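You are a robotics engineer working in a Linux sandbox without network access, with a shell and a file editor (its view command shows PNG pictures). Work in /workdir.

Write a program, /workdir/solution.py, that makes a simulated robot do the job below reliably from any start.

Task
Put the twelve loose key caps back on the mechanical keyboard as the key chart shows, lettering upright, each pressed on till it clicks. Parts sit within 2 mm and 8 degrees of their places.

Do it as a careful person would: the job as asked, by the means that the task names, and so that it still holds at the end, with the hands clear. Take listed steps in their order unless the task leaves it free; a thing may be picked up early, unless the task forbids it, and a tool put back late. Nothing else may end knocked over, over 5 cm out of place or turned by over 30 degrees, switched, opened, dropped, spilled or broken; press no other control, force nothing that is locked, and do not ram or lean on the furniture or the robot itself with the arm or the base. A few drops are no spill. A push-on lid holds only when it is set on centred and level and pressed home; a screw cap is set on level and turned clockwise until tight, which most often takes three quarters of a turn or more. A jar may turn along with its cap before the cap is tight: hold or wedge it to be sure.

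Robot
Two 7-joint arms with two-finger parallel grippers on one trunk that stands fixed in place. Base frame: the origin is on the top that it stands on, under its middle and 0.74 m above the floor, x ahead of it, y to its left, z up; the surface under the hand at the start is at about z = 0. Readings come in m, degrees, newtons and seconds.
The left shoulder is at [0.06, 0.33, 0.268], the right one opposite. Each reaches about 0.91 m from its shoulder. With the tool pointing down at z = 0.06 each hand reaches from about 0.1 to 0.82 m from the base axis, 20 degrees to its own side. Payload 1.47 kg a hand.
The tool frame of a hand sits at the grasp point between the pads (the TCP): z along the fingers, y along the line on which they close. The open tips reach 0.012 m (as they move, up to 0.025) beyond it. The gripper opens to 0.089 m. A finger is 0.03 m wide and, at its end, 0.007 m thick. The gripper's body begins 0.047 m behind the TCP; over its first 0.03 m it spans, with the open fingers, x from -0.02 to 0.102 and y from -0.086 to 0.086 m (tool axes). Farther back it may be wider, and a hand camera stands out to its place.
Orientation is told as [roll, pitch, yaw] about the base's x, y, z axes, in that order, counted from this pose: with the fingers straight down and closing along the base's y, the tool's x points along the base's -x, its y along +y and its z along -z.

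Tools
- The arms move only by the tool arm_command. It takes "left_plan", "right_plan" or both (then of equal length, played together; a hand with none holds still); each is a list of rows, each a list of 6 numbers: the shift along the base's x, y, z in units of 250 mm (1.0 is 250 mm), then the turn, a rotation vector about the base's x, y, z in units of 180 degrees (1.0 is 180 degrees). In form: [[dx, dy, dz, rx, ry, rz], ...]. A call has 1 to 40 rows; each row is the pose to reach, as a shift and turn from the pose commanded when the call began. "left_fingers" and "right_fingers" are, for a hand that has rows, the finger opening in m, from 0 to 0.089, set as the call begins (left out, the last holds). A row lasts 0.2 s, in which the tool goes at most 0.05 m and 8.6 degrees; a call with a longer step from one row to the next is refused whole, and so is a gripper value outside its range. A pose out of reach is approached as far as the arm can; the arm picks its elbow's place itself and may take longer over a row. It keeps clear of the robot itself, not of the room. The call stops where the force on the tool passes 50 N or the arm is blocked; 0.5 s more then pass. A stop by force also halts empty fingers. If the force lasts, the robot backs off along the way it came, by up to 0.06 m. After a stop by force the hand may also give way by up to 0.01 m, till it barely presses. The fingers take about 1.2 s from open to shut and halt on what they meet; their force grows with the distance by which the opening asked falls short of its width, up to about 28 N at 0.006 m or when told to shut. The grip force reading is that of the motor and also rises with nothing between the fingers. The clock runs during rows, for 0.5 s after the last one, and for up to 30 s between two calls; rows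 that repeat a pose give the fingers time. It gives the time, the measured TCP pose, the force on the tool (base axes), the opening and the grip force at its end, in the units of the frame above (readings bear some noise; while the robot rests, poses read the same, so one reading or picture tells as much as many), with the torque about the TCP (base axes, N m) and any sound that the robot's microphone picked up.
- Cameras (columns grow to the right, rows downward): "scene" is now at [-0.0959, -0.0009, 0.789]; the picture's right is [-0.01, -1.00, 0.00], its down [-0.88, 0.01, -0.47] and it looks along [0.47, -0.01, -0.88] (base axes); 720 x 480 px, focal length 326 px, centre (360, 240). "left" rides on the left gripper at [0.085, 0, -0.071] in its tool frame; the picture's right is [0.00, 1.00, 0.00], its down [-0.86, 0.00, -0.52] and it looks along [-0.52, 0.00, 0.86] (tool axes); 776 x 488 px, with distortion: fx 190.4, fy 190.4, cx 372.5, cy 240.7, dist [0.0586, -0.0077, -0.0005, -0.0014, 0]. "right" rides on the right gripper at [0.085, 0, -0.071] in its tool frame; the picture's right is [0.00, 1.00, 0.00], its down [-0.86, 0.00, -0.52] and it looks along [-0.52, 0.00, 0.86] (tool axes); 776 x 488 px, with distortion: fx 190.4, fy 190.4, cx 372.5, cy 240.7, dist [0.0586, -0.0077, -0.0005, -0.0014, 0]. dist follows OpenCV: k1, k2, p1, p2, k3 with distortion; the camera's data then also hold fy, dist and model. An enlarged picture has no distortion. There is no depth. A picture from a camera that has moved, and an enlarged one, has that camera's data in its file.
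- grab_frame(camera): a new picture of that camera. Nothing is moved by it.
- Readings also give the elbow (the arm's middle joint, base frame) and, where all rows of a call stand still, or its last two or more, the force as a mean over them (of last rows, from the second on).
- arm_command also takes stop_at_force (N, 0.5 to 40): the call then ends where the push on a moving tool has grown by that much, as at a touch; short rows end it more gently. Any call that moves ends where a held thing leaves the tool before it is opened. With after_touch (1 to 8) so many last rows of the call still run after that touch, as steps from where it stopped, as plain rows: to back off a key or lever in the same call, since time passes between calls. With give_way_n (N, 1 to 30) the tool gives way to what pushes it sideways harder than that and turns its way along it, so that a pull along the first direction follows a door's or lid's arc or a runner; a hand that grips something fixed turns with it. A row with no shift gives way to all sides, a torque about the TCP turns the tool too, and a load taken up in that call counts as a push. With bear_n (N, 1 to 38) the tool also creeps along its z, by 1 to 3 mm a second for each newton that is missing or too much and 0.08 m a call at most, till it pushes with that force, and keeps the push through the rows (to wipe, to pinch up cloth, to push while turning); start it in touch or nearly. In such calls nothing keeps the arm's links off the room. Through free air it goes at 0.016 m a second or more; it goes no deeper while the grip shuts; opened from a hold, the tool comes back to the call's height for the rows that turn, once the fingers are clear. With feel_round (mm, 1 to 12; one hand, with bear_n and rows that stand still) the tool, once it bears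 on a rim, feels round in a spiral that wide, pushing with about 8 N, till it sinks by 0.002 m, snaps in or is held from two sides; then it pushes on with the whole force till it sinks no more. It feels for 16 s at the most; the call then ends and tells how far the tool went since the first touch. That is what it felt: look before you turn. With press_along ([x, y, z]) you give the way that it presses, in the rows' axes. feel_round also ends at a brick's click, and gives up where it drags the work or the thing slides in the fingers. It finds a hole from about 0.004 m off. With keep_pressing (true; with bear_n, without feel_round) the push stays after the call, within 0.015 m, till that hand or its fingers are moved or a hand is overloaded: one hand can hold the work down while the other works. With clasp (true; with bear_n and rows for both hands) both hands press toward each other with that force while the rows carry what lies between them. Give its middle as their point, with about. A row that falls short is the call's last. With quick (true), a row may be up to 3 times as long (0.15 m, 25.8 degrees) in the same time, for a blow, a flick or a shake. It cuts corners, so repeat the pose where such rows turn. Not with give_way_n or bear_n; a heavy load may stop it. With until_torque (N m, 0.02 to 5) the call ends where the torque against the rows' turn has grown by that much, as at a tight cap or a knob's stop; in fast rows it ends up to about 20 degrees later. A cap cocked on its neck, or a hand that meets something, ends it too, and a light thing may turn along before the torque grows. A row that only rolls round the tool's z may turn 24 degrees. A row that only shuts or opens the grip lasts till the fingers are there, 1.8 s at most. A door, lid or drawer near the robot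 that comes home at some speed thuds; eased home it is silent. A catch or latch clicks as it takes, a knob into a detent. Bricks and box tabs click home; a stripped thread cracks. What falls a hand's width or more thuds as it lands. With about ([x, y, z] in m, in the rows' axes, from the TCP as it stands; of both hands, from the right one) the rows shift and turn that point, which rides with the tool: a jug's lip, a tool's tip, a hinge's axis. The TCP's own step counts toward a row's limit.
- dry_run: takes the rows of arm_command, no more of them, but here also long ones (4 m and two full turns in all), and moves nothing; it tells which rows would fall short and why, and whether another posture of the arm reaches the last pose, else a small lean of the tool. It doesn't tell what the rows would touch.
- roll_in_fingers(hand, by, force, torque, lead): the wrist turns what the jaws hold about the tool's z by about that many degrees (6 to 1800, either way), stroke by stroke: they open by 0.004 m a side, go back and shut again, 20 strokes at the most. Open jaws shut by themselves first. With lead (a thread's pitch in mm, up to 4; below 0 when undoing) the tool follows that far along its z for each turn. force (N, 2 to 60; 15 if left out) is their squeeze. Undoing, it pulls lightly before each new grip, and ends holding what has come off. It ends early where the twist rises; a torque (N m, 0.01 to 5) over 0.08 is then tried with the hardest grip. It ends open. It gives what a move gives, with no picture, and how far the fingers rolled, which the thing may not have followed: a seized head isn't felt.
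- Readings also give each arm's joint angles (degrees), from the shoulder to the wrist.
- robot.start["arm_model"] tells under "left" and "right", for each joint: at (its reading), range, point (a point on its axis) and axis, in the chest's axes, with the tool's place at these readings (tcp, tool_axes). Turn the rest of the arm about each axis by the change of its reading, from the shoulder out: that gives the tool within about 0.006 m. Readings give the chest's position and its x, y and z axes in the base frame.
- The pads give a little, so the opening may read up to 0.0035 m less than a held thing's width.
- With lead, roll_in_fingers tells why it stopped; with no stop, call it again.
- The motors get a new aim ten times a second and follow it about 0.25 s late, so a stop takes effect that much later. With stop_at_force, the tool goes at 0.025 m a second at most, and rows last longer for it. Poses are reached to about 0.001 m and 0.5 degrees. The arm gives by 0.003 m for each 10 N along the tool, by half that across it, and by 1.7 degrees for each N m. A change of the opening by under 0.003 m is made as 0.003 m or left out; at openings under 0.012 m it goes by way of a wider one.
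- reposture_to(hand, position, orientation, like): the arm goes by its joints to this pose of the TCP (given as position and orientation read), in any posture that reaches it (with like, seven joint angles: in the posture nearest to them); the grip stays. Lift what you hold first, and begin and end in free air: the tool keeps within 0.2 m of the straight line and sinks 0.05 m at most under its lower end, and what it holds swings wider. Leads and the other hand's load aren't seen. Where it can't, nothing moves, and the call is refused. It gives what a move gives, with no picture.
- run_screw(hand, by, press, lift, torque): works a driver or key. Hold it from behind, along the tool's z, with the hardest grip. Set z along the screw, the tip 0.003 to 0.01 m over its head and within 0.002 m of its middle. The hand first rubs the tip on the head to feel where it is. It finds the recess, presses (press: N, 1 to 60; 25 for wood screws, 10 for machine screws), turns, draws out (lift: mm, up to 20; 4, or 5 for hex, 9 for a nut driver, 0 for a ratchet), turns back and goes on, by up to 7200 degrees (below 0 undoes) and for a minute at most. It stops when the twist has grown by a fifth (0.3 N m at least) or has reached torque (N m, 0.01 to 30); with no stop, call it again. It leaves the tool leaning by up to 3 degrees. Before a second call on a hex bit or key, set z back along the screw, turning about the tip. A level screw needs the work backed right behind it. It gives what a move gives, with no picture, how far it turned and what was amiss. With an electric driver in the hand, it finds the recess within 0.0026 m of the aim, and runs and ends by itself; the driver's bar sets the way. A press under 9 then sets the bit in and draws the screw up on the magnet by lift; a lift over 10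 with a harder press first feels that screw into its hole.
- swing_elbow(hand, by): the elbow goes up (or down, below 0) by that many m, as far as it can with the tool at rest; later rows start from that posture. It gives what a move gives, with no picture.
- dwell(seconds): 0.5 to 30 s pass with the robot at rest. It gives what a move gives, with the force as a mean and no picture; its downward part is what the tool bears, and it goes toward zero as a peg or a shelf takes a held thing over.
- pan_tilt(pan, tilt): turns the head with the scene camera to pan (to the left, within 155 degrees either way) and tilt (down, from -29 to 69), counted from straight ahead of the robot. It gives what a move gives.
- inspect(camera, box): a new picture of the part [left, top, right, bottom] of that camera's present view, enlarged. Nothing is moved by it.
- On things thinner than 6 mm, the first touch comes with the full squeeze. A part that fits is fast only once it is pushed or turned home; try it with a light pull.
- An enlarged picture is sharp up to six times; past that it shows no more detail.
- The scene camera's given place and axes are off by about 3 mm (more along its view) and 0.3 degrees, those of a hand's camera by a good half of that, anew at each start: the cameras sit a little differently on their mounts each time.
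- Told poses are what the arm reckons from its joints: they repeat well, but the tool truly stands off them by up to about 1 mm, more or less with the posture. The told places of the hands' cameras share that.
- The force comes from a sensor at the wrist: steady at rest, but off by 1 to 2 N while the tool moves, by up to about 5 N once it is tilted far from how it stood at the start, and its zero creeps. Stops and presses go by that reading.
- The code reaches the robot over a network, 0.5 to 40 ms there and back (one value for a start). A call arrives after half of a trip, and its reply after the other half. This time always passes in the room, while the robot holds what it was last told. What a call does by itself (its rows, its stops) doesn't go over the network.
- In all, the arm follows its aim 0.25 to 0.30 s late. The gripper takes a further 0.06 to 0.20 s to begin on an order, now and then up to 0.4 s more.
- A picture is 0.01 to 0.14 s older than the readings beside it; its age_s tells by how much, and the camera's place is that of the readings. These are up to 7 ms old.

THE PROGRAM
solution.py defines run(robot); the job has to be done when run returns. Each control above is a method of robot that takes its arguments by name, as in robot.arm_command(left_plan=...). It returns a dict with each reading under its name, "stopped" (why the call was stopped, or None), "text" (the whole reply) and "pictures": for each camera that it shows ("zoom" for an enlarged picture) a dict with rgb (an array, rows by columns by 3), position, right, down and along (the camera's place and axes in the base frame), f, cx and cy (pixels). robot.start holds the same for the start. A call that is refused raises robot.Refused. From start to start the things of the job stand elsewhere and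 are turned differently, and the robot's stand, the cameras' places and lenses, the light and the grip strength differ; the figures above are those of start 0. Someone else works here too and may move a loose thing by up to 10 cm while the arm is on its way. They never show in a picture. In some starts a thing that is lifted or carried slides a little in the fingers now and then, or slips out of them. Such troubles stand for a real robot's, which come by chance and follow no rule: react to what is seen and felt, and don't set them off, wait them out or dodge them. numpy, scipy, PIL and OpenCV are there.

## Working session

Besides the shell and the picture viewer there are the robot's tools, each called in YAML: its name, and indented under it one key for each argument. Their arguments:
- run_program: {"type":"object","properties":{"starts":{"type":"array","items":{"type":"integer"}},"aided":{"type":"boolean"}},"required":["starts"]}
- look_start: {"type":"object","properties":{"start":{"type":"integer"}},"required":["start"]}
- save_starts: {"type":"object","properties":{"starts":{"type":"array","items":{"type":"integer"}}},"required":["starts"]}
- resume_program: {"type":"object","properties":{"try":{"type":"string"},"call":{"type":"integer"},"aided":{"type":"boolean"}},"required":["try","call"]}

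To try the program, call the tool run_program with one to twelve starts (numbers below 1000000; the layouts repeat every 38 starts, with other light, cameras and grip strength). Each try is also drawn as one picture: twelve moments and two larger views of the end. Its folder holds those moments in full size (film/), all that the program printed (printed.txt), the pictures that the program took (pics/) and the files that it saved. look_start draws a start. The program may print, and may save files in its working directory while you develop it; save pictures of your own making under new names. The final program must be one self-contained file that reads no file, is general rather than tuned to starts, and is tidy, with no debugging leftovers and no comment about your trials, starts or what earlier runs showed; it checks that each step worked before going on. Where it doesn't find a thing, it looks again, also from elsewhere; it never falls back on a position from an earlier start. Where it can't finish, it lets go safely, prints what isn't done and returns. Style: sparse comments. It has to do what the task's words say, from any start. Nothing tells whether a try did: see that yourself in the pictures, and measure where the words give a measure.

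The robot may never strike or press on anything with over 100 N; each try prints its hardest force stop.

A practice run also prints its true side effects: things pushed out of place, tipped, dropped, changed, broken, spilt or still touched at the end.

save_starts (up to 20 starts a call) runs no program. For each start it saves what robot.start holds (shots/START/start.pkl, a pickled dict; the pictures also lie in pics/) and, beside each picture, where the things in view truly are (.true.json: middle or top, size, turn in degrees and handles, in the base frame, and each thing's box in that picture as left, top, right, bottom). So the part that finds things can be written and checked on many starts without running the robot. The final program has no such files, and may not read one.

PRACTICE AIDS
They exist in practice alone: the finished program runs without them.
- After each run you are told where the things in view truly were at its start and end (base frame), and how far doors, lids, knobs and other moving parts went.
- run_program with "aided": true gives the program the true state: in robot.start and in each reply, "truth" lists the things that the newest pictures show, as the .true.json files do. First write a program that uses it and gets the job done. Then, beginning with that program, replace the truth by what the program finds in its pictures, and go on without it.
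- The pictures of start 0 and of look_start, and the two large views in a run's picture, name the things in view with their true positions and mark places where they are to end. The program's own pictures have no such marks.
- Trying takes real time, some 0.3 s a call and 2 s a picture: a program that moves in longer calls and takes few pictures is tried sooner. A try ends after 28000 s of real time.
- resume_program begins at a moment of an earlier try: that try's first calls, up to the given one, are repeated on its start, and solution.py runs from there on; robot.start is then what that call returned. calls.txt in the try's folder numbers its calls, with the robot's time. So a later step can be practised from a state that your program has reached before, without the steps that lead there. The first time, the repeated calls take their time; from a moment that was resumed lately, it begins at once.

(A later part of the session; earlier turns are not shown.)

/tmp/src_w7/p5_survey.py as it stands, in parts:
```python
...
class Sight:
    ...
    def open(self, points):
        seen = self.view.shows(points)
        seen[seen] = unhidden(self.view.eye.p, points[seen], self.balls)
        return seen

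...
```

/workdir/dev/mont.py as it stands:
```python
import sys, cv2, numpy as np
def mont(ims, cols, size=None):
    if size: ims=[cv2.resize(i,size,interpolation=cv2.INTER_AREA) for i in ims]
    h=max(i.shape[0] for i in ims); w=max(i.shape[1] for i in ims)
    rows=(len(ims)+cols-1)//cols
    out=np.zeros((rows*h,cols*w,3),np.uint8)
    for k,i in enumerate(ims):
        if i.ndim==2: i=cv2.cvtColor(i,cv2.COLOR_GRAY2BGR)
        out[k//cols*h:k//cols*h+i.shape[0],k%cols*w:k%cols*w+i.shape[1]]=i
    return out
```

```bash
cd /workdir; wc -l src/*; cat build.sh; cat src/p9_job.py
```

```text
  112 src/p1_geom.py
  378 src/p2_arm.py
  169 src/p3_rig.py
  142 src/p4_legend.py
  156 src/p5_survey.py
   85 src/p6_close.py
  110 src/p7_lost.py
  139 src/p8_plan.py
  617 src/p9_job.py
 1908 total
python3 /workdir/dev/build.py "$@"


# ---------------------------------------------------------------- the job

CAMERAS = ("scene",) + HANDS
NUDGES = np.array([(0, 0, 0), (1.4, 0, 0), (-1.4, 0, 0), (0, 1.4, 0), (0, -1.4, 0), (2.6, 0, 0), (-2.6, 0, 0)]) / 1000
ON_STEM = 0.0036  # a cap that stays higher than this over its seat has missed the stem
EMPTY = 0.005  # shut fingers that stand closer than this hold nothing
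LIKELY = 0.43  # an outline that matches better than this is taken for a cap
MOST_STEPS, MOST_TROUBLES, MOST_ROUNDS, MOST_TRIES, MOST_FISHING = 300, 60, 3, 21, 6


class Job:
    def __init__(self, robot):
        self.rig, self.room = Rig(robot), Room()
        self.caps, self.seated, self.held = [], set(), None
        self.tints, self.calibration = {}, dict.fromkeys(HANDS, 0.0)
        self.parked, self.visit, self.barred = set(), None, []
        self.stale, self.surveyed = True, None
        self.reference, self.stray, self.fished = None, None, 0
        self.dismissed, self.lookouts, self.rounds, self.loss = [], [], 0, None

    # -- moving about

    def parking(self, hand):
        return PARK * self.rig.arms[hand].sign

    def space(self, hand, width, but=None, planned=True):
        """What this arm has to keep clear of: for a plan, the other arm counts as parked."""
        rig, other = self.rig, OTHER[hand]
        body = rig.body(other, self.parking(other) if planned else rig.joints(other))
        caps = [cap.pose.world(TOP / 2) for cap in self.caps if cap is not but and cap.score > LIKELY]
        return Space(rig.arms[hand], self.room, width, body, caps, laden=not planned and self.holds(hand),
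                     barred=[visit for visit in self.barred if visit.hand == hand])

    def holds(self, hand):
        return self.held is not None and self.held.hand == hand

    def check(self, stopped):
        if self.held and stopped:
            self.rig.grip(self.held.hand, 0)
        if self.held and self.rig.width(self.held.hand) < EMPTY:
            self.loss, self.held = self.rig.pose(self.held.hand).p, None
            note("  DROP at", self.loss, stopped, self.rig.state.get("heard"))
            raise Slip("a cap slipped out of the fingers")
        if stopped:
            raise Trouble(stopped)

    def travel(self, hand, q, goal=None):
        rig, arm = self.rig, self.rig.arms[hand]
        route = self.space(hand, rig.width(hand), planned=False).route(rig.joints(hand), q)
        if route is None:
            raise Trouble(f"no clear way for the {hand} arm")
        self.parked.discard(hand)
        legs = [leg for a, b in zip([rig.joints(hand)] + route, route) for leg in arm.legs(a, b)]
        for leg in legs:
            self.check(rig.reposture(hand, leg, goal if leg is legs[-1] else None))
        note("  travel", hand, len(route), len(legs), "off", np.abs(rig.joints(hand) - q).max().round(1), "t", rig.state["t"])

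    def park(self, hand):
        if hand not in self.parked:
            self.travel(hand, self.parking(hand))
            self.parked.add(hand)

    def approach(self, visit):
        self.park(OTHER[visit.hand])
        self.visit = visit
        self.travel(visit.hand, visit.q, visit.above)
        if not self.rig.reaches(visit.hand, visit.goal):
            raise Trouble(f"the {visit.hand} hand cannot go on from there")

    def nearest(self, options):
        return min(options, key=lambda visit: visit.cost + effort(self.rig.joints(visit.hand), visit.q))

    def open_to(self, hand, opening):
        if abs(self.rig.width(hand) - opening) > 0.002:
            self.rig.grip(hand, opening)

    def back_off(self):
        """Lifts the working hand clear; only a cap that is known to be held goes with it."""
        rig = self.rig
        for hand in set(HANDS) - self.parked:
            if not self.holds(hand) and rig.width(hand) > EMPTY:
                rig.grip(hand, max(RELEASE, rig.width(hand) + 0.004 * (rig.width(hand) < OPEN - 0.002)))
            tool = rig.pose(hand)
            clear = self.room.to_things(tool.world(UP * TIP)) > 0.025 and tool.world(UP * TIP)[2] > 0.025
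            if not clear:
                rig.move(hand, standing_off(tool), step=0.008, stop_at_force=6)
            if not self.holds(hand):
                self.open_to(hand, OPEN)

    # -- looking round

    def sight(self, name):
        view = self.rig.look(name)
        if name not in self.tints:
            self.tints[name] = desk_tint(view)
        return Sight(view, self.tints[name], self.rig.balls())

    def calibrate(self, hand):
        rig = self.rig
        tool, width = rig.pose(hand), rig.width(hand)
        if self.calibration[hand] < 0.95 and width < 0.04:
            error, share = camera_error(rig.look_at(hand, tool.world(finger_outline(width)[0])), tool, width)
            if share > max(self.calibration[hand], 0.6):
                rig.mounts[hand].p += error @ tool.R
                self.calibration[hand] = share
                note("  mount", hand, rig.mounts[hand].p * 1000, share)

    def begin(self):
        rig = self.rig
        rig.turn_head(0, 62)
        for hand in HANDS:
            self.check(rig.shift(hand, UP * max(0.36 - rig.pose(hand).p[2], 0), rest=4, fingers=OPEN))
        measure_desk(self.room, [self.sight("scene")])

    def survey(self):
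        """Maps the desk with all cameras, the arms parked."""
        room = self.room
        for hand in HANDS:
            self.park(hand)
            self.open_to(hand, OPEN)
            self.calibrate(hand)
        sights = {name: self.sight(name) for name in CAMERAS}
        everywhere = list(sights.values())
        measure_desk(room, everywhere)
        keyboard = find_keyboard([sight.view for sight in everywhere], self.seated)
        if keyboard is None:
            self.rig.turn_head(*np.random.default_rng().uniform([-30, 45], [30, 69]))
            raise Trouble("the keyboard is not in view")
        if self.surveyed is None or not keyboard.near(self.surveyed, 0.003, 1):
            room.keyboard = self.surveyed = keyboard
        find_chart(room, everywhere)
        map_clutter(room, everywhere)
        self.read_spots(sights)
        note("survey", keyboard.p, keyboard.yaw, room.chart is not None, sorted((c.number or 0, round(float(c.score), 2)) for c in self.caps))
        self.watch_keyboard()
        self.stale = False

    def read_spots(self, sights):
        """Brings the list of caps up to date with these sights, reading each in an enlarged picture."""
        def bare(point):
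            return any(sight.bare(grid(span(0.006, 0.003), span(0.006, 0.003)) + point) for sight in sights.values())

        self.caps = [cap for cap in self.caps if not bare(cap.pose.world(TOP / 2))]
        spots = {name: sight.spots(self.room) for name, sight in sights.items()}
        for point in np.concatenate(list(spots.values())):
            known = self.dismissed + [cap.pose.p for cap in self.caps]
            if not any(norm(point[:2] - other[:2]) < 0.016 for other in known) and not bare(point):
                self.caps.append(Cap(Pose.flat(*point[:2], 0)))
        for name, sight in sights.items():
            views = []
            for cap in self.caps:
                middle = cap.pose.world(TOP)
                shown = (norm(spots[name] - middle) < 0.016).any() and sight.view.grain(middle) < 0.0052
                if cap.score > 0.93 or not shown:
                    continue
                around = grid(span(0.016, 0.016), span(0.016, 0.016)) + middle
                view = next((view for view in views if view.shows(around).all()), None)
                if view is None:
                    views.append(view := self.rig.look_at(name, around))
                reading = read_cap(view, Pose.flat(*middle[:2], 0), 0.008)
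                if reading:
                    self.identify(cap, reading, min(reading.score + min(reading.lead, 0.04), 1))
                if cap.tilt is None and (outline := match_outline(view, cap, 0.008)).score > cap.score:
                    cap.pose, cap.score = outline.pose, min(outline.score, 0.7)

    def identify(self, cap, reading, score):
        """Takes a reading for this cap, unless there is a better one of it or of that number."""
        rivals = [other for other in self.caps if other is cap or other.number == reading.number]
        if reading.number in self.seated or any(other.score > score for other in rivals):
            return
        for other in rivals:
            other.doubt()
        cap.pose, cap.number, cap.tilt, cap.score = reading.pose, reading.number, UPRIGHT, score

    def unaccounted(self):
        return len(NUMBERS) - len(self.seated) - sum(cap.tilt is not None for cap in self.caps)

    @staticmethod
    def likely(cap):
        """Whether this is a spot that looks like a cap and has yet to be examined."""
        return cap.tilt is None and cap.score > LIKELY and cap.tries < 4

    def watch_keyboard(self):
        """Looks for a cap on the keyboard, by what has changed since all caps were accounted for."""
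        keyboard, rig = self.room.keyboard, self.rig
        corners = keyboard.world(grid(span(0.19, 0.19), span(0.08, 0.08), KEY_TOP))
        views = {name: rig.look_at(name, corners) for name in CAMERAS if rig.camera(name).shows(corners).all()}
        self.stray = None
        if self.reference is None or self.unaccounted() <= 0:
            self.reference = views, set(self.seated)
        elif self.fished < MOST_FISHING:
            before, seated = self.reference
            self.stray = find_stray([Change(before[name], views[name], keyboard, self.seated - seated)
                                     for name in views if name in before], self.seated)
            note("  stray", self.stray, list(views))

    def search(self):
        """Looks over the desk from the next lookout; when none is left, everything is looked at afresh."""
        room = self.room
        while self.lookouts:
            point = self.lookouts.pop(0)
            poses = [Pose(point, Grip(side).tool().R) for side in SIDES]
            if options := [visit for hand in HANDS for visit in visits(hand, self.space(hand, OPEN), poses)]:
                visit = self.nearest(options)
                note("lookout", point, visit.hand)
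                self.approach(visit)
                self.read_spots({visit.hand: self.sight(visit.hand)})
                note("  sees", sorted((c.number or 0, round(float(c.score), 2)) for c in self.caps))
                return
        points = room.cells()[::32, ::32].reshape(-1, 3) + np.append(np.random.default_rng().uniform(0, 0.16, 2), 0.22)
        points = points[room.on_desk(points, 0.05)]
        middle = room.keyboard.world([0, CASE[1] / 2, 0]) if self.loss is None else self.loss
        self.lookouts = list(points[np.argsort(norm(points - middle))])
        self.caps, self.dismissed, self.barred, self.stale = [], [], [], True
        self.rounds, self.fished = self.rounds + 1, 0

    # -- choosing what to do

    def neighbours(self, number):
        """The sides on which a cap stands right next to this one's slot."""
        return [side for side in (-1, 1) if number + side in self.block_mates(number)]

    def block_mates(self, number):
        return {other for other in self.seated | {PRINT_KEY} if group(other) == group(number)}

    def leaves_gap(self, number):
        return bool(self.block_mates(number)) and not self.neighbours(number)

    def useful_grips(self, number, tilt):
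        """Grips for seating a cap, in which the wide pads keep off a seated neighbour, or for rolling it over."""
        if number:
            offset = 0.005 * sum(self.neighbours(number))
            return [Grip(0, offset=offset), Grip(180, offset=-offset)]
        return flip_grips(tilt) if tilt else []

    def picks(self, hand, cap, grips, thorough=False):
        """(grip, visit) for each way to take this cap with one of these grips."""
        found = []
        for opening in {grip.opening for grip in grips}:
            alike = [grip for grip in grips if grip.opening == opening]
            poses = [cap.pose * grip.tool() for grip in alike]
            eyes = np.array([standing_off(pose).world(self.rig.mounts[hand].p) for pose in poses])
            in_view = unblocked(eyes, cap.pose.world(TOP / 2), self.room)
            for visit in visits(hand, self.space(hand, opening, but=cap), poses, thorough=thorough):
                visit.cost += 400 * (not in_view[visit.index])
                found.append((alike[visit.index], visit))
        return found

    def seats(self, hand, number, tools):
        """Visits to a cap's slot for these poses of the tool in the cap's axes."""
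        poses = [(slot_pose(self.room.keyboard, number) * tool).shifted(UP * 0.012) for tool in tools]
        return visits(hand, self.space(hand, RELEASE), poses, rise=STAND_OFF - 0.012)

    def direct_plans(self, hand, cap):
        """(cost, cap, grip, visit) for taking this cap straight to its slot, or for rolling it over."""
        grips, start = self.useful_grips(cap.number, cap.tilt), self.rig.joints(hand)
        picks = self.picks(hand, cap, grips)
        seats = self.seats(hand, cap.number, [grip.tool() for grip in grips]) if picks and cap.number else None
        return [(pick.cost + onward_cost(pick, pick.index, seats) + 0.5 * effort(start, pick.q)
                 + 120 * (hand in self.parked), cap, grip, pick) for grip, pick in picks]

    def other_plans(self, cap):
        """Plans for taking this cap to where it can be gripped better."""
        plans = []
        for level, (grips, enough) in enumerate(zip(OTHER_GRIPS, (200, 450, np.inf))):
            plans += [(visit.cost + grip.cost + 0.3 * effort(self.rig.joints(hand), visit.q), cap, grip, visit)
                      for hand in HANDS for grip, visit in self.picks(hand, cap, grips, level > 0)]
            if any(plan[0] < enough for plan in plans):
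                break
        if not plans:
            cap.tries += MOST_TRIES // 3
        return plans

    def rank(self, cap):
        """Fallen caps come first, doubtful spots last; a cap that makes trouble waits for the others."""
        if cap.number:
            first = 2.5 * self.leaves_gap(cap.number)
        elif cap.tilt is not None:
            first = -2
        else:
            first = -1 if self.likely(cap) and self.unaccounted() > 0 else 6 - cap.score
        return first + cap.tries // 4

    def choose(self):
        """The next cap, its grip and the visit that picks it up."""
        ranks = {cap: self.rank(cap) for cap in self.caps if cap.tries < MOST_TRIES}
        for rank in sorted(set(ranks.values())):
            caps = [cap for cap in ranks if ranks[cap] == rank]
            plans = [plan for cap in caps for hand in HANDS for plan in self.direct_plans(hand, cap) if plan[0] < 700]
< truncated lines 303-342 >
...   self.caps.remove(cap)
            self.dismissed.append(cap.pose.p)
            self.read_spots({hand: self.sight(hand)})
            if cap.tilt is not None and self.unaccounted() > 0:
                raise Trouble("a cap is not where it was")
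            return
        at = cap.pose * grip.tool()
        if ((cap.number, cap.tilt) != expected or not at.near(visit.goal, 0.008, 10)
                or self.space(hand, grip.opening, but=cap).gripper([at])[0] < -0.002):
            return
        number = cap.number
        cap.doubt()
        self.grasp(hand, at, -at.R[:, 2])
        if grip.flips:
            pose = FLIPS[grip.lean].tool().inverse()
        else:
            pose = rig.pose(hand).inverse() * (cap.pose * Pose.flat(0, 0, grip.skew))
        hold = Hold(hand, number, pose, cap.tries)
        if number and (seen := self.look_in_hand(hold)):
            hold.pose, hold.square = seen, abs(seen.R[1, 1]) > 0.99 and seen.R[2, 2] < -0.99
        self.caps.remove(cap)
        self.lift(hold, standing_off(at))

    def grasp(self, hand, at, outward):
        rig, near = self.rig, at.shifted(0.02 * outward)
        self.check(rig.move(hand, near, step=0.012))
        self.check(rig.settle(hand, near, 0.0005))
        touched = rig.shift(hand, at.p - near.p, step=0.004, stop_at_force=6)
        if touched and norm(rig.pose(hand).p - at.p) > 0.0025:
            raise Trouble(touched)
        if not touched:
            self.check(rig.settle(hand, at, 0.0005))
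        rig.grip(hand, 0)
        note("  gripped", rig.width(hand), rig.state[hand + "_grasp_force"], ((rig.pose(hand).p - at.p) * 1000).round(1), bool(touched))
        if not EMPTY < rig.width(hand) < 0.027:
            raise Trouble("no cap is between the fingers")

    def lift(self, hold, goal):
        """Lifts what the fingers hold, unless it is fast."""
        stopped = self.rig.move(hold.hand, goal, step=0.005, stop_at_force=8)
        if not stopped or "left the tool" in stopped:
            self.held = hold
        self.check(stopped)

    def fish(self):
        """Takes a stray cap off the keyboard, or presses it home if it stands on its own stem."""
        room, foot = self.room, self.stray
        grips = fishing_grips(foot, self.seated)
        variety = np.random.default_rng().uniform(0, 100 * self.fished, len(grips))
        self.stray, self.fished = None, self.fished + 1
        poses = [(room.keyboard * tool).shifted(UP * 0.02) for _, _, tool in grips]
        options = [visit for hand in HANDS
                   for visit in visits(hand, self.space(hand, 0.038), poses, rise=0.025, thorough=len(poses) < 30)]
        for visit in options:
            visit.cost += grips[visit.index][0] + variety[visit.index]
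        if not options:
            raise Trouble("a cap on the keyboard is out of reach")
        visit = self.nearest(options)
        hand, (_, opening, tool) = visit.hand, grips[visit.index]
        note("fish", foot, hand, opening, tool.world(UP * TIP), rotvec(tool.R @ TOOL_DOWN).round(), round(grips[visit.index][0]), round(visit.cost))
        self.open_to(hand, opening)
        self.approach(visit)
        number = int(nearest_slots(foot[None])[0][0])
        self.look_at_row(hand, number)
        if self.fished % 2 and number not in self.seated and self.on_slot(hand, number):
            return self.press_home(hand, number)
        self.grasp(hand, room.keyboard * tool, UP)
        side = Pose(tool.p, tool.R @ TOOL_DOWN).yaw
        self.lift(Hold(hand, None, tool.inverse() * Pose(foot, turn("z", side))), visit.above)

    def look_in_hand(self, hold):
        """How the cap sits in the fingers, by its legend; None if that doesn't show."""
        tool = self.rig.pose(hold.hand)
        guess = tool * hold.pose
        reading = read_cap(self.rig.look_at(hold.hand, guess.world(TOP)), guess, 0.007)
        note("  in hand", *([reading.number, round(reading.score, 3), "p", (tool.local(reading.pose.p) * 1000).round(1),
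             "r", rotvec(tool.R.T @ reading.pose.R @ hold.pose.R.T).round(1)[2]] if reading else []), "w", self.rig.width(hold.hand))
        if reading is None or reading.score < 0.8 or reading.number != hold.number:
            return None
        return tool.inverse() * reading.pose

    def put_down(self):
        rig, hold, hand = self.rig, self.held, self.held.hand
        visit, place = self.resting_place(hold)
        self.approach(visit)
        self.check(rig.move(hand, visit.goal.shifted(UP * 0.02), step=0.012))
        self.let_go(visit.goal.shifted(-UP * 0.008))
        note("  put down", place.p, place.yaw, ((rig.pose(hand).p - visit.goal.p) * 1000).round(1))
        self.caps.append(Cap(place, hold.number, 0.7, UPRIGHT if hold.number else None, hold.tries))
        self.check(rig.move(hand, visit.above, step=0.01))

    def let_go(self, lowest):
        """Lowers the held cap till it has twice been felt to rest, and opens the fingers."""
        for _ in range(2):
            self.rig.move(self.held.hand, lowest, step=0.0015, stop_at_force=3)
        self.rig.grip(self.held.hand, OPEN)
        self.held = None

    def resting_place(self, hold):
        """A free place on the desk from which the held cap can go straight to its slot, or be rolled over."""
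        rig, room, hand = self.rig, self.room, hold.hand
        points = room.cells()[::6, ::6].reshape(-1, 3)
        free = room.on_desk(points, 0.08) & (room.to_things(points) > 0.05) & (norm(points) > 0.15)
        for other, distance in ([(cap.pose.p, 0.05) for cap in self.caps]
                                + [(arm.shoulder * [1, 1, 0], 0.2) for arm in rig.arms.values()]):
            free &= norm(points - other) > distance
        points = points[free]
        goal = slot_pose(room.keyboard, hold.number).p if hold.number else room.keyboard.p
        points = points[np.argsort(norm(points - rig.pose(hand).p) + 0.7 * norm(points - goal))]
        tools = [grip.tool() for grip in self.useful_grips(hold.number, ON_SIDE)]
        seats = {taker: hold.number and self.seats(taker, hold.number, tools) for taker in HANDS}
        for batch in np.array_split(points[:160], 20):
            places = [Pose.flat(*point[:2], yaw) for point in batch[::2] for yaw in range(0, 360, 30)]
            puts = visits(hand, self.space(hand, OPEN), [place * hold.pose.inverse() for place in places],
                          rise=STAND_OFF, thorough=hold.pose.R[2, 2] > -0.9)
            takes, onward = [place * tool for place in places for tool in tools], np.full(len(places), np.inf)
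            for taker in HANDS:
                for pick in visits(taker, self.space(taker, OPEN), takes):
                    index, grip = divmod(pick.index, len(tools))
                    cost = pick.cost + onward_cost(pick, grip, seats[taker]) + 100 * (taker != hand)
                    onward[index] = min(onward[index], cost)
            costs = [put.cost + effort(rig.joints(hand), put.q) + onward[put.index] for put in puts]
            if costs and np.isfinite(min(costs)):
                put = puts[np.argmin(costs)]
                return put, places[put.index]
        raise Trouble("no free place to put a cap down")

    # -- seating

    def carry(self):
        """Takes the held cap to its slot, or to where it can be gripped better."""
        hold = self.held
        if hold.square and (seats := self.seats(hold.hand, hold.number, [hold.pose.inverse()])):
            self.approach(self.nearest(seats))
            hold.square = False
            self.seat()
        else:
            self.put_down()

    def look_at_row(self, hand, number):
        """Refines the keyboard's pose by the stems round this slot; true if its own stem is among them."""
        rig, room = self.rig, self.room
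        for _ in range(3):
            stem = slot_pose(room.keyboard, number).p
            below = np.r_[rig.camera(hand).eye.p[:2], SLIDER_Z]
            view = rig.look_at(hand, [stem + 0.2 * (stem - below), below + 0.3 * (below - stem)])
            fit = fit_row(view, room.keyboard, set(NUMBERS) - self.seated)
            if fit is None:
                break
            note("  row", sorted(map(int, fit[1])), ((slot_pose(fit[0], number).p - stem) * 1000).round(1), round(fit[0].p[2] * 1000, 1), round(fit[0].yaw, 2))
            room.keyboard, numbers = fit
            if norm(slot_pose(room.keyboard, number).p - stem) < 0.0015:
                return number in numbers
        return False

    def seat(self):
        """Sets the held cap on its stem; it stays in the hand if it has slid or finds no stem."""
        rig, hold, hand = self.rig, self.held, self.held.hand
        offset = hold.pose.inverse().p[0]
        rubbed = sum(side * offset > -0.004 for side in self.neighbours(hold.number))
        for nudge in NUDGES:
            if not self.look_at_row(hand, hold.number):
                raise Trouble(f"the stem for F{hold.number} does not show")
            slot = slot_pose(self.room.keyboard, hold.number)
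            home = slot.shifted(slot.R @ nudge) * hold.pose.inverse()
            self.check(rig.move(hand, home.shifted(UP * 0.02), step=0.012))
            self.check(rig.settle(hand, home.shifted(UP * 0.02), 0.0005))
            seen = self.look_in_hand(hold)
            steady = seen is not None and seen.near(hold.pose, 0.0008, 3)
            note("  seat", hold.number, "nb", self.neighbours(hold.number), "rubbed", rubbed, "nudge", nudge[:2] * 1000, steady)
            clicked, height = self.push(hand, home, 7 + 9 * rubbed, 30) if steady else (False, np.inf)
            if clicked or -0.004 < height < ON_STEM:
                rig.grip(hand, RELEASE)
                self.held = None
                self.check(rig.move(hand, home.shifted(UP * STAND_OFF), step=0.01))
                return self.confirm(hand, hold.number) if clicked else self.press_home(hand, hold.number)
            self.check(rig.move(hand, home.shifted(UP * STAND_OFF), step=0.006, stop_at_force=5))
            if not steady:
                break

    def push(self, hand, home, probe, most):
        """Presses down in small steps till it clicks; gives whether it did, and the height left over home."""
        rig = self.rig
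        start = home.shifted(UP * 0.009)
        self.check(rig.shift(hand, start.p - rig.pose(hand).p, step=0.004, stop_at_force=5))
        self.check(rig.settle(hand, start, 0.0003))
        zero, clicked = rig.force(hand), False
        for _ in range(24):
            force, off = rig.force(hand) - zero, rig.pose(hand).p - home.p
            note("    ", clicked, (off * 1000).round(1), force.round(1), rig.width(hand))
            if clicked or force[2] > (probe if off[2] > ON_STEM else most) or off[2] < -0.004:
                break
            aside = 0.0001 * force if force[2] > 2 else -0.6 * off
            stopped = rig.shift(hand, np.r_[aside[:2], -0.0015], step=0.001, rest=1)
            clicked = "snap" in str(rig.state.get("heard"))
            if stopped:
                break
        rig.move(hand, rig.pose(hand), step=0.003)
        return clicked, off[2]

    def on_slot(self, hand, number):
        """Whether this cap stands upright on its stem, home or not."""
        slot = slot_pose(self.room.keyboard, number).shifted(UP * 0.001)
        reading = read_cap(self.rig.look_at(hand, slot.world(TOP)), slot, 0.005)
        note("  on slot", reading and f"{reading.number} {reading.score:.3f} {(slot.local(reading.pose.p) * 1000).round(1)} {wrap(reading.pose.yaw - slot.yaw):.1f}")
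        return reading is not None and reading.number == number and reading.pose.near(slot, 0.0035, 8)

    def confirm(self, hand, number):
        if not self.on_slot(hand, number):
            raise Trouble(f"F{number} is not on its stem")
        self.seated.add(number)
        self.caps = [cap for cap in self.caps if cap.number != number]

    def press_home(self, hand, number):
        """Presses a cap that stands on its stem with an edge of the shut fingertips."""
        rig = self.rig
        turns = [turn("z", side) @ TOOL_DOWN @ turn("y", lean) for side in (0, 180) for lean in (10, -10)]
        tools = [Pose(TOP - R @ [-0.0145 * np.sign(R[2, 0]), 0, TIP - 0.0007], R) for R in turns]
        options = self.seats(hand, number, tools)
        if not options or not self.on_slot(hand, number):
            raise Trouble(f"F{number} cannot be pressed home")
        visit = self.nearest(options)
        rig.grip(hand, 0)
        self.approach(visit)
        clicked, height = self.push(hand, slot_pose(self.room.keyboard, number) * tools[visit.index], 12, 41)
        self.check(rig.move(hand, visit.above, step=0.01))
        rig.grip(hand, OPEN)
        if not clicked and height > 0.001:
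            raise Trouble(f"F{number} does not click")
        self.confirm(hand, number)

    # -- the whole job

    def step(self):
        if self.unaccounted() <= 0:
            self.stray = None
        if self.room.desk is None:
            self.begin()
        elif self.held:
            self.carry()
        elif self.stale:
            self.survey()
        elif self.stray is not None and self.unaccounted() > sum(map(self.likely, self.caps)):
            self.fish()
        elif plan := self.choose():
            note(f"F{plan[0].number}", plan[0].tilt, plan[0].pose.p, round(plan[0].pose.yaw), *vars(plan[1]).values(), plan[2].hand, plan[2].q.round(), round(plan[2].cost))
            self.pick(*plan)
        else:
            self.search()

    def attempt(self, action, *arguments):
        """Runs an action; after trouble the hand backs off and the desk is due to be surveyed."""
        self.visit = None
        try:
            action(*arguments)
            return True
        except (Trouble, self.rig.robot.Refused) as trouble:
            print(trouble)
            if isinstance(trouble, Slip):
                self.dismissed, self.lookouts, self.rounds, self.fished = [], [], 0, 0
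            elif self.visit:
                self.barred.append(self.visit)
        self.stale = True
        self.back_off()
        return False

    def finish(self):
        if self.held and not self.attempt(self.put_down) and self.held:
            hand = self.held.hand
            self.let_go(self.rig.pose(hand).shifted(-UP * self.rig.pose(hand).p[2]))
            self.back_off()
        for hand in HANDS:
            self.attempt(self.park, hand)
        missing = ", ".join(f"F{number}" for number in NUMBERS if number not in self.seated)
        print(f"Not done: {missing} not on the keyboard." if missing else "All twelve caps are on.")

    def run(self):
        troubles = 0
        for _ in range(MOST_STEPS):
            if len(self.seated) == len(NUMBERS) or troubles > MOST_TROUBLES or self.rounds > MOST_ROUNDS:
                break
            troubles += not self.attempt(self.step)
        self.finish()


def run(robot):
    Job(robot).run()
```

```bash
cd /workdir; sed -n 112,136p runs/050_start88/moves.txt | cut -c1-300; cat runs/050_start88/calls.txt | sed -n 178,192p | cut -c1-300; cat src/p3_rig.py
```

```text
166 163.2 arm l [0. 0. 0.] at [0.3578 0.2868 0.0302] [  0.   0. 114.] F [-0.1 -0.1  0.3] w 0.0164 [  9  -6   0 163   0  22 -58]  
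168 165.7 arm l [ 0.   0.5 40.5] at [0.3578 0.2869 0.0707] [ -0.1   0.  114. ] F [-0.3 -0.1 -0.1] w 0.0161 [  9 -15   0 162   0  32 -58]  
169 170.0 rep l  at [0.305  0.0934 0.094 ] [   0.2    0.3 -105.4] F [-0.1  0.   0. ] w 0.0161 [ 16 -13  29 154   9  38 112]  
170 171.0 rep l  at [0.2853 0.0806 0.0937] [ -0.3  -0.2 -90.6] F [0.  0.  0.2] w 0.0161 [ 20 -14  29 154  11  38 129]  
173 172.1 arm l [  0.3  -1.1 -20. ] at [0.2858 0.0796 0.0736] [  0.1  -0.2 -90.7] F [-0.2 -0.2  0.2] w 0.0161 [ 19 -10  30 155   9  33 131]  
175 173.3 arm l [ -0.1  -0.1 -11.3] at [0.2862 0.0794 0.0622] [  0.1  -0.2 -90.7] F [-0.2  0.   0.2] w 0.0161 [ 18  -7  31 156   7  30 132]  
176 174.3 arm l [-0.5  0.1  0.1] at [0.2849 0.0793 0.0623] [  0.1   0.3 -90.7] F [0.  0.1 0.2] w 0.0161 [ 18  -7  31 156   7  31 133]  
177 175.2 arm l [0.8 0.2 0. ] at [0.2862 0.0793 0.0621] [ -0.4  -0.2 -90.7] F [-0.1  0.1  0.2] w 0.0161 [ 18  -7  31 155   8  31 131]  
178 176.2 arm l [-0.5  0.2  0.2] at [0.2861 0.0794 0.0621] [  0.1  -0.2 -90.7] F [-0.2  0.1  0.1] w 0.0161 [ 18  -7  31 156   7  30 132]  
179 177.3 arm l [-0.3  0.1 -1.5] at [0.285  0.0802 0.061 ] [  0.1  -0.2 -90.7] F [ 0.  -0.2  0. ] w 0.0161 [ 18  -7  31 156   7  30 132]  
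180 178.5 arm l [ 0.4 -0.4 -1.5] at [0.2852 0.0801 0.0595] [  0.1  -0.2 -90.7] F [-0.1 -0.3  0. ] w 0.0161 [ 18  -7  31 156   7  30 132]  
181 179.6 arm l [ 0.3 -0.3 -1.5] at [0.2865 0.0796 0.0583] [  0.1  -0.2 -90.7] F [-0.3 -0.1  0. ] w 0.0161 [ 18  -6  31 156   7  30 132]  
182 180.8 arm l [-0.5 -0.  -1.5] at [0.2855 0.0797 0.0571] [  0.1  -0.1 -90.7] F [-0.1  0.6  0.2] w 0.0161 [ 18  -6  31 156   7  29 132]  
183 181.9 arm l [ 0.1 -0.1 -1.5] at [0.2857 0.0796 0.0566] [  0.    0.2 -90.6] F [-1.   3.2  3.9] w 0.0161 [ 18  -6  31 156   6  30 133]  
184 183.1 arm l [-0.1  0.3 -1.5] at [0.2858 0.0799 0.0562] [  0.    0.1 -90.7] F [-3.3  3.2  9.1] w 0.0161 [ 18  -6  31 156   6  29 133]  
185 184.2 arm l [-0.3  0.3 -1.5] at [0.2857 0.0799 0.0562] [  0.1   0.1 -90.6] F [-2.1  4.2 10.9] w 0.0161 [ 18  -6  31 156   6  29 133]  
186 185.4 arm l [-0.2  0.4 -1.5] at [0.2858 0.0799 0.0562] [  0.1   0.1 -90.6] F [-4.   6.1 16.8] w 0.0161 [ 18  -6  31 156   6  29 133]  
187 186.8 arm l [-0.4  0.6 -1.5] at [0.2853 0.0803 0.054 ] [  0.1  -0.1 -90.7] F [-0.6  0.3  0.9] w 0.0164 [ 18  -6  31 156   6  29 133] snap stopped in row 3 (left hand): the force on the tool passed its limit at 67 N (the readings are from after the stop); the commanded pose is now the measured on
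188 187.6 arm l [0. 0. 0.] at [0.2853 0.0803 0.0541] [  0.1  -0.1 -90.7] F [-0.7  0.3  0.8] w 0.0161 [ 18  -6  31 156   6  29 133]  
189 189.2 arm l [0. 0. 0.] at [0.2853 0.0803 0.0541] [  0.1  -0.1 -90.7] F [-0.2 -0.2 -0.2] w 0.0239 [ 18  -6  31 156   6  28 133]  
190 190.5 arm l [ 0.4 -0.8 39.3] at [0.2861 0.0794 0.093 ] [  0.2  -0.1 -90.7] F [ 0.1 -0.1 -0.1] w 0.0239 [ 20 -13  30 154  11  38 129]  
192 192.0 arm l [0. 0. 0.] at [0.2861 0.0794 0.0928] [  0.2  -0.1 -90.7] F [ 0.1 -0.2 -0.1] w 0.0299 [ 19 -13  30 154  11  38 129]  
193 194.1 rep l  at [ 0.3271 -0.1809  0.179 ] [   3.3   -8.7 -164.3] F [-0.5 -0.4  0.5] w 0.0299 [49 22 12 97  5 60 73]  
194 195.6 rep l  at [ 0.2901 -0.3133  0.0698] [ -0.2  -0.2 147.1] F [-0.2  0.2 -0.3] w 0.0299 [70 54  0 63  0 64 38]  
198 196.9 arm l [ -1.6   1.5 -20. ] at [ 0.2885 -0.3122  0.0509] [  0.1   0.  147.1] F [-0.1 -0.3  0.2] w 0.0299 [70 54  0 65  0 61 38]  
178 176.2 s arm_command
179 177.3 s arm_command
180 178.5 s arm_command
181 179.6 s arm_command
182 180.8 s arm_command
183 181.9 s arm_command
184 183.1 s arm_command
185 184.2 s arm_command
186 185.4 s arm_command
187 186.8 s arm_command
188 187.6 s arm_command
189 189.2 s arm_command
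190 190.5 s arm_command
191 190.5 s inspect
192 192.0 s arm_command


# ---------------------------------------------------------------- the robot's controls

class View:
    """A picture together with its camera."""

    def __init__(self, picture):
        self.rgb = np.ascontiguousarray(picture["rgb"], np.uint8)
        R = Rotation.from_matrix(np.c_[picture["right"], picture["down"], picture["along"]]).as_matrix()
        self.eye = Pose(np.array(picture["position"], float), R)
        self.focal = np.array([picture["f"], picture.get("fy", picture["f"])])
        self.centre = np.array([picture["cx"], picture["cy"]]) - 0.5
        self.lens = picture.get("dist", np.zeros(5))
        self.size = np.array(self.rgb.shape[1::-1])

    def project(self, points):
        local = self.eye.local(points)
        x, y = np.moveaxis(local[..., :2] / np.maximum(local[..., 2:], 1e-4), -1, 0)
        k1, k2, p1, p2, _ = self.lens
        r2 = np.minimum(x * x + y * y, 5.5)
        bend = 1 + k1 * r2 + k2 * r2 * r2
        bent = np.stack([x * (bend + 2 * p1 * y) + p2 * (r2 + 2 * x * x),
                         y * (bend + 2 * p2 * x) + p1 * (r2 + 2 * y * y)], -1)
        return np.where(local[..., 2:] > 1e-3, bent * self.focal + self.centre, -1e4)

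    def shows(self, points, border=2):
        pixels = self.project(points)
        return ((pixels >= border) & (pixels <= self.size - 1 - border)).all(-1)

    def sample(self, points, image=None):
        """The picture's values at a grid of points."""
        pixels = np.clip(self.project(points), -1e4, 1e4).astype(np.float32)
        return cv2.remap(self.rgb if image is None else image, pixels[..., 0], pixels[..., 1], cv2.INTER_LINEAR,
                         borderMode=cv2.BORDER_REPLICATE)

    def gray(self):
        return self.rgb.mean(2, dtype=np.float32)

    def shade(self, points):
        pixels = np.moveaxis(self.project(points)[..., ::-1], -1, 0)
        return ndimage.map_coordinates(self.gray, pixels, float, order=1, mode="nearest")

    def grain(self, points):
        """The width of a pixel at these points."""
        return self.eye.local(points)[..., 2] / self.focal[0]


class Rig:
    """The robot's controls, in terms of poses."""

    def __init__(self, robot):
        self.robot, self.state = robot, robot.start
        chest = np.array(robot.start["chest position"])
        self.arms = {hand: Arm(robot.start["arm_model"][hand], chest) for hand in HANDS}
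        self.aim = {hand: self.pose(hand) for hand in HANDS}
        self.plain = {name: View(picture) for name, picture in robot.start["pictures"].items()}
        self.mounts = {hand: self.pose(hand).inverse() * self.plain[hand].eye for hand in HANDS}

    def pose(self, hand):
        R = Rotation.from_euler("xyz", self.state[hand + "_orientation"], degrees=True).as_matrix()
        return Pose(np.array(self.state[hand + "_position"], float), R @ TOOL_DOWN)

    def joints(self, hand):
        return np.array(self.state[hand + "_joint angles"], float)

    def width(self, hand):
        return self.state[hand + "_width"]

    def force(self, hand):
        return np.array(self.state[hand + "_force"], float)

    def body(self, other, q):
        """Capsules of the mast and of the other arm in this posture."""
        a, b, radius, _ = self.arms[other].capsules(q, self.width(other))
        return [np.r_[x, y] for x, y in zip((a[0], b[0], radius), stack(MAST_SHAPE + HEAD_SHAPE))]

    def balls(self):
        """The whole robot as balls: middles and radii."""
        a, b, radius = stack(MAST_SHAPE)
        middles, owner = balls_along(a, b, radius)
        parts = [(middles, radius[owner])]
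        for hand in HANDS:
            middles, radius, _ = self.arms[hand].balls(self.joints(hand), self.width(hand))
            parts.append((middles[0], radius))
        return [np.concatenate(column) for column in zip(*parts)]

    def move(self, hand, goal, step=0.03, rest=0, fingers=None, **options):
        """Moves the tool in a straight line; tells why it stopped short, if it did."""
        aim = self.aim[hand]
        shift, swing = goal.p - aim.p, rotvec(goal.R @ aim.R.T)
        count = int(np.clip(np.ceil(max(norm(shift) / step, norm(swing) / 7)), 1, 40 - rest))
        rows = np.minimum(np.arange(1, count + rest + 1) / count, 1)[:, None] * np.r_[shift / 0.25, swing / 180]
        if fingers is not None:
            options[hand + "_fingers"] = fingers
        self.state = self.robot.arm_command(**{hand + "_plan": rows.tolist()}, **options)
        stopped, missed = self.state["stopped"], norm(self.pose(hand).p - goal.p)
        if not stopped and missed > 0.002 and "out of reach" in self.state["text"]:
            stopped = f"the {hand} hand does not reach"
        self.aim[hand] = self.pose(hand) if stopped else goal
        return stopped or (f"the {hand} hand falls short" if missed > 0.022 else None)

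    def reaches(self, hand, goal):
        aim = self.aim[hand]
        row = np.r_[(goal.p - aim.p) / 0.25, rotvec(goal.R @ aim.R.T) / 180]
        return "would fall short" not in self.robot.dry_run(**{hand + "_plan": [row.tolist()]})["text"]

    def shift(self, hand, by, **options):
        return self.move(hand, self.aim[hand].shifted(by), **options)

    def grip(self, hand, width):
        self.move(hand, self.aim[hand], rest=2 + int(abs(width - self.width(hand)) / 0.013), fingers=width)

    def settle(self, hand, goal, within=0.0002):
        """Takes out what is left of the tool's error after a move."""
        for _ in range(3):
            now, aim = self.pose(hand), self.aim[hand]
            if now.near(goal, within, 0.6):
                break
            corrected = Pose(aim.p + goal.p - now.p, goal.R @ now.R.T @ aim.R)
            if norm(corrected.p - goal.p) > 0.004:
                return f"the {hand} hand does not get there"
            if stopped := self.move(hand, corrected, rest=1):
                return stopped
        return None

    def reposture(self, hand, q, goal=None, splits=2):
        """Moves the arm by its joints, in halves where the whole move is refused."""
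        goal = goal or self.arms[hand].tool(q)
        orientation = Rotation.from_matrix(goal.R @ TOOL_DOWN).as_euler("xyz", degrees=True)
        try:
            self.state = self.robot.reposture_to(hand=hand, position=goal.p.tolist(),
                                                 orientation=orientation.tolist(), like=q.tolist())
        except self.robot.Refused:
            if not splits:
                return f"the {hand} arm finds no way"
            return (self.reposture(hand, (self.joints(hand) + q) / 2, None, splits - 1)
                    or self.reposture(hand, q, goal, splits - 1))
        self.aim[hand] = self.pose(hand) if self.state["stopped"] else goal
        return self.state["stopped"]

    def turn_head(self, pan, tilt):
        self.state = self.robot.pan_tilt(pan=float(pan), tilt=float(tilt))
        self.plain["scene"] = self.look("scene")

    def camera(self, name):
        """The plain view's camera as it stands now."""
        if name in HANDS:
            self.plain[name].eye = self.pose(name) * self.mounts[name]
        return self.plain[name]

    def placed(self, name, view):
        if name in HANDS:
            view.eye.p = self.pose(name).world(self.mounts[name].p)
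        return view

    def look(self, name):
        return self.placed(name, View(self.robot.grab_frame(camera=name)["pictures"][name]))

    def look_at(self, name, points):
        """An enlarged picture that holds these points."""
        camera = self.camera(name)
        pixels = camera.project(np.reshape(points, (-1, 3)))
        low, high = pixels.min(0), pixels.max(0)
        half = camera.size / 2 * np.clip(((high - low + 8) / camera.size).max(), 1 / 6, 1)
        middle = np.clip((low + high) / 2, half, camera.size - half)
        box = np.rint(np.r_[middle - half, middle + half]).astype(int).tolist()
        return self.placed(name, View(self.robot.inspect(camera=name, box=box)["pictures"]["zoom"]))
```

```bash
cd /workdir; grep -h "passed its limit" runs/0[34]*/moves.txt runs/05*/moves.txt | cut -c1-260; cat dev/pf.py; cat dev/at.py
```

```text
483 522.8 arm r [0. 0. 0.] at [ 0.0467 -0.4282  0.027 ] [ -1.   61.9 -93.1] F [ 1.1 -0.9 -0.4] w 0.0 [-34  32 -53 150  20  77 158]  stopped in row 1 (right hand): the force on the tool passed its limit at 105 N (the readings are from after the stop); the comma
506 548.8 rep r  at [-0.2329 -0.4397  0.0914] [  -8.5   28.8 -144.7] F [ 1.7 -0.8  4.5] w 0.034 [-77  18 -76 136   4  67 164]  stopped (right hand): the force on the tool passed its limit at 143 N (the readings are from after the stop); the commanded pose is n
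187 186.8 arm l [-0.4  0.6 -1.5] at [0.2853 0.0803 0.054 ] [  0.1  -0.1 -90.7] F [-0.6  0.3  0.9] w 0.0164 [ 18  -6  31 156   6  29 133] snap stopped in row 3 (left hand): the force on the tool passed its limit at 67 N (the readings are from after the stop); t
import glob,re,collections,sys
rows=collections.defaultdict(list)
for f in sorted(glob.glob(f'/workdir/runs/{sys.argv[1]}*/notes.txt')):
    L=open(f).read().split('\n')
    for i,l in enumerate(L):
        m=re.match(r'  seat (\d+) nb (\[.*?\]) rubbed (\d).*True',l)
        if m:
            j=i+1; F=[]
            while L[j].startswith('     '):
                v=re.findall(r'\[(.*?)\]',L[j]); F.append((L[j].split()[0],float(v[0].split()[2]),float(v[1].split()[2]))); j+=1
            n=int(m[1]); rows[(n if n==12 else 0,m[2],m[3])].append((round(max(x[2] for x in F)),F[-1][0][0]))
for k in sorted(rows): print(k,' '.join(f'{a}{"" if b=="T" else "!"}' for a,b in sorted(rows[k])))
# pictures taken near a robot time: at.py run t0 t1
import sys,glob,re,cv2,os
sys.path.insert(0,'/workdir/dev')
from mont import mont
def pics(run):
    d=glob.glob(f'/workdir/runs/{run}')[0]
    calls=[l.split() for l in open(d+'/calls.txt') if l[0].isdigit()]
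    calls=[c for c in calls if c[3] in ('inspect','grab_frame')]
    files=[f for f in sorted(glob.glob(d+'/pics/*.png'),key=lambda f:int(os.path.basename(f).split('_')[0])) if not os.path.basename(f).startswith('000')]
    return calls,files
if __name__=='__main__':
    ims=[]
    for a in sys.argv[1:]:
        run,t0,t1=a.split(':')
        calls,files=pics(run)
        k=len(files)-len(calls)
        for c,f in zip(calls,files[k:]):
            if float(t0)<=float(c[1])<=float(t1):
                print(c[:2],os.path.basename(f)); im=cv2.imread(f); cv2.putText(im,os.path.basename(f)[:-4],(5,20),0,.7,(0,255,255),2); ims.append(im)
    cv2.imwrite('/tmp/a.png',mont(ims,2 if len(ims)<=4 else 3,None if len(ims)<=4 else (582,366)))
```

```bash
cd /workdir; cat > dev/pf2.py <<'E'
import glob,re,collections,sys
out=[]
for f in sorted(glob.glob('/workdir/runs/0[345]*/notes.txt')):
    L=open(f).read().split('\n')
    i=0; head=''
    while i<len(L):
        if re.match(r'     (True|False) \[',L[i]):
            j=i; F=[]
            while j<len(L) and re.match(r'     (True|False) \[',L[j]):
                v=re.findall(r'\[(.*?)\]',L[j]); F.append((L[j].split()[0],[float(x) for x in v[0].split()],[float(x) for x in v[1].split()],L[j].split()[-1])); j+=1
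            before=[x for x in F if x[0]=='False']
            out.append((f.split('/')[3],L[i-1].strip()[:40],before[-1][1][2],before[-1][2],F[-1][0],F[-1][1][2],F[-1][2][2],F[-1][3]))
            i=j
        else: i+=1
print(len(out))
import numpy as np
fz=np.array([o[3][2] for o in out]); h=np.array([o[2] for o in out])
print(np.percentile(fz,[5,25,50,75,90,95,99,100]))
for lo,hi in [(-9,1),(1,1.5),(1.5,2),(2,2.5),(2.5,3),(3,3.6),(3.6,99)]:
    m=(h>=lo)&(h<hi); print(lo,hi,m.sum(),np.percentile(fz[m],[50,90,100]) if m.any() else '')
for o in sorted(out,key=lambda o:-o[3][2]*max(o[2],0))[:40]: print(o)
E
python3 dev/pf2.py
```

```text
754
[ 1.4    2.8    4.5    5.7   10.47  14.8   25.893 32.8  ]
-9 1 204 [ 4.55  6.27 31.6 ]
1 1.5 205 [ 4.1  5.9 30.6]
1.5 2 165 [ 3.8   9.34 27.1 ]
2 2.5 100 [ 4.7  12.91 30.3 ]
2.5 3 31 [ 5.8 16.2 32.8]
3 3.6 11 [ 5.4  8.8 11.1]
3.6 99 38 [ 8.35 11.69 13.5 ]
('036_start29', 'seat 9 nb [] rubbed 0 nudge [-1.4  0. ] ', 2.6, [-7.7, 1.5, 32.8], 'False', 2.6, 32.8, '0.0159')
('036_start29', 'seat 9 nb [] rubbed 0 nudge [0. 0.] True', 2.3, [-6.4, 2.3, 30.3], 'False', 2.3, 30.3, '0.0157')
('040_start39', 'seat 12 nb [-1] rubbed 0 nudge [0. 0.] T', 6.6, [-2.3, 5.4, 9.9], 'False', 6.6, 9.9, '0.016')
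('036_start29', 'seat 12 nb [-1] rubbed 0 nudge [0.  1.4]', 5.2, [-4.1, 3.4, 11.6], 'False', 5.2, 11.6, '0.0157')
('040_start45', 'seat 12 nb [-1] rubbed 0 nudge [0. 0.] T', 2.2, [-4.2, 6.3, 26.9], 'False', 2.2, 26.9, '0.0156')
('036_start29', 'seat 9 nb [] rubbed 0 nudge [2.6 0. ] Tr', 4.8, [-2.1, 1.6, 11.9], 'False', 4.8, 11.9, '0.0159')
('036_start29', 'seat 9 nb [] rubbed 0 nudge [0. 0.] True', 5.0, [-0.9, -1.0, 11.3], 'False', 5.0, 11.3, '0.0159')
('040_start39', 'seat 12 nb [-1] rubbed 0 nudge [1.4 0. ]', 7.4, [0.3, 3.5, 7.5], 'False', 7.4, 7.5, '0.016')
('036_start29', 'seat 12 nb [-1] rubbed 0 nudge [0. 0.] T', 4.0, [-2.9, 3.3, 12.5], 'False', 4.0, 12.5, '0.0157')
('036_start29', 'seat 9 nb [] rubbed 0 nudge [1.4 0. ] Tr', 4.8, [-0.7, 2.0, 10.3], 'False', 4.8, 10.3, '0.0159')
('039_start2', 'seat 12 nb [-1] rubbed 0 nudge [0. 0.] T', 4.1, [-3.5, -2.8, 12.0], 'False', 4.1, 12.0, '0.0157')
('040_start52', 'seat 12 nb [-1] rubbed 0 nudge [0. 0.] T', 1.8, [-5.5, 3.6, 27.1], 'True', 0.0, 27.4, '0.0158')
('040_start39', 'seat 6 nb [] rubbed 0 nudge [0. 0.] True', 3.6, [-3.7, -5.3, 13.5], 'True', 1.3, 11.9, '0.0155')
('050_start88', 'seat 1 nb [1] rubbed 0 nudge [0. 0.] Tru', 2.9, [-3.8, 6.0, 16.7], 'False', 2.9, 16.7, '0.0161')
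('042_start43', 'seat 10 nb [1] rubbed 0 nudge [0. 0.] Tr', 2.7, [-3.7, 5.6, 17.3], 'True', 0.3, 15.5, '0.0156')
('040_start53', 'seat 12 nb [-1] rubbed 0 nudge [0. 0.] T', 5.5, [-3.2, 1.4, 8.4], 'False', 5.5, 8.4, '0.016')
('040_start39', 'seat 12 nb [-1] rubbed 0 nudge [-1.4  0.', 2.3, [-2.0, 4.3, 19.9], 'True', 2.0, 22.8, '0.016')
('036_start29', 'seat 9 nb [] rubbed 0 nudge [ 0.  -1.4] ', 4.9, [0.1, 0.7, 9.2], 'False', 4.9, 9.2, '0.0159')
('040_start42', 'seat 12 nb [-1] rubbed 0 nudge [0. 0.] T', 5.1, [-3.9, 1.2, 8.7], 'False', 5.1, 8.7, '0.016')
('036_start29', 'seat 12 nb [-1] rubbed 0 nudge [-2.6  0.', 5.1, [-2.0, -2.8, 8.6], 'False', 5.1, 8.6, '0.0157')
('036_start29', 'seat 12 nb [-1] rubbed 0 nudge [0. 0.] T', 1.4, [-6.6, 4.5, 30.6], 'False', 1.4, 30.6, '0.0159')
('041_start66', 'seat 12 nb [1] rubbed 0 nudge [0. 0.] Tr', 2.6, [-3.3, -5.8, 16.2], 'True', 0.4, 12.7, '0.016')
('036_start29', 'seat 9 nb [] rubbed 0 nudge [-2.6  0. ] ', 4.2, [-0.4, -0.7, 10.0], 'False', 4.2, 10.0, '0.0159')
('036_start29', 'seat 9 nb [] rubbed 0 nudge [-1.4  0. ] ', 4.6, [0.5, -0.3, 9.0], 'False', 4.6, 9.0, '0.0159')
('036_start29', 'seat 9 nb [] rubbed 0 nudge [2.6 0. ] Tr', 5.1, [-1.3, 1.7, 7.9], 'False', 5.1, 7.9, '0.0159')
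('036_start29', 'seat 12 nb [-1] rubbed 0 nudge [1.4 0. ]', 4.5, [-3.3, 1.9, 8.8], 'False', 4.5, 8.8, '0.0157')
('036_start29', 'seat 12 nb [-1] rubbed 0 nudge [2.6 0. ]', 5.2, [-0.5, 2.0, 7.5], 'False', 5.2, 7.5, '0.0157')
('042_start46', 'seat 2 nb [] rubbed 0 nudge [0. 0.] True', 2.6, [-5.5, 3.9, 15.0], 'True', 0.4, 13.0, '0.016')
('050_start110', 'seat 7 nb [-1] rubbed 0 nudge [0. 0.] Tr', 2.4, [-3.9, -5.3, 16.1], 'True', -0.7, 13.0, '0.0159')
('036_start29', 'seat 9 nb [] rubbed 0 nudge [ 0.  -1.4] ', 4.7, [-0.5, 0.3, 8.2], 'False', 4.7, 8.2, '0.0159')
('042_start70', 'seat 10 nb [1] rubbed 0 nudge [0. 0.] Tr', 2.2, [-3.2, -6.9, 17.5], 'True', -0.2, 13.0, '0.016')
('041_start61', 'seat 12 nb [1] rubbed 0 nudge [0. 0.] Tr', 3.6, [-1.3, 4.8, 10.4], 'True', 1.3, 7.7, '0.0152')
('036_start29', 'seat 9 nb [] rubbed 0 nudge [0.  1.4] Tr', 4.5, [-0.5, 0.9, 8.3], 'False', 4.5, 8.3, '0.0159')
('042_start73', 'seat 6 nb [] rubbed 0 nudge [0. 0.] True', 2.8, [-3.1, 4.5, 13.3], 'True', 0.4, 11.5, '0.016')
('036_start29', 'seat 9 nb [] rubbed 0 nudge [1.4 0. ] Tr', 4.3, [-0.3, 2.5, 8.6], 'False', 4.3, 8.6, '0.0159')
('036_start29', 'seat 9 nb [] rubbed 0 nudge [0. 0.] True', 4.8, [-0.7, 0.0, 7.7], 'False', 4.8, 7.7, '0.0159')
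('050_start106', 'seat 1 nb [1] rubbed 0 nudge [1.4 0. ] T', 4.6, [-2.6, 0.9, 8.0], 'False', 4.6, 8.0, '0.0155')
('036_start29', 'seat 9 nb [] rubbed 0 nudge [-1.4  0. ] ', 4.9, [-0.8, 0.1, 7.5], 'False', 4.9, 7.5, '0.0159')
('050_start101', 'seat 9 nb [1] rubbed 0 nudge [0. 0.] Tru', 2.0, [-2.3, -5.4, 18.2], 'True', 0.1, 17.0, '0.016')
('042_start43', 'seat 3 nb [] rubbed 0 nudge [0. 0.] True', 2.5, [-1.6, 7.2, 14.5], 'True', 0.0, 10.3, '0.0161')
```

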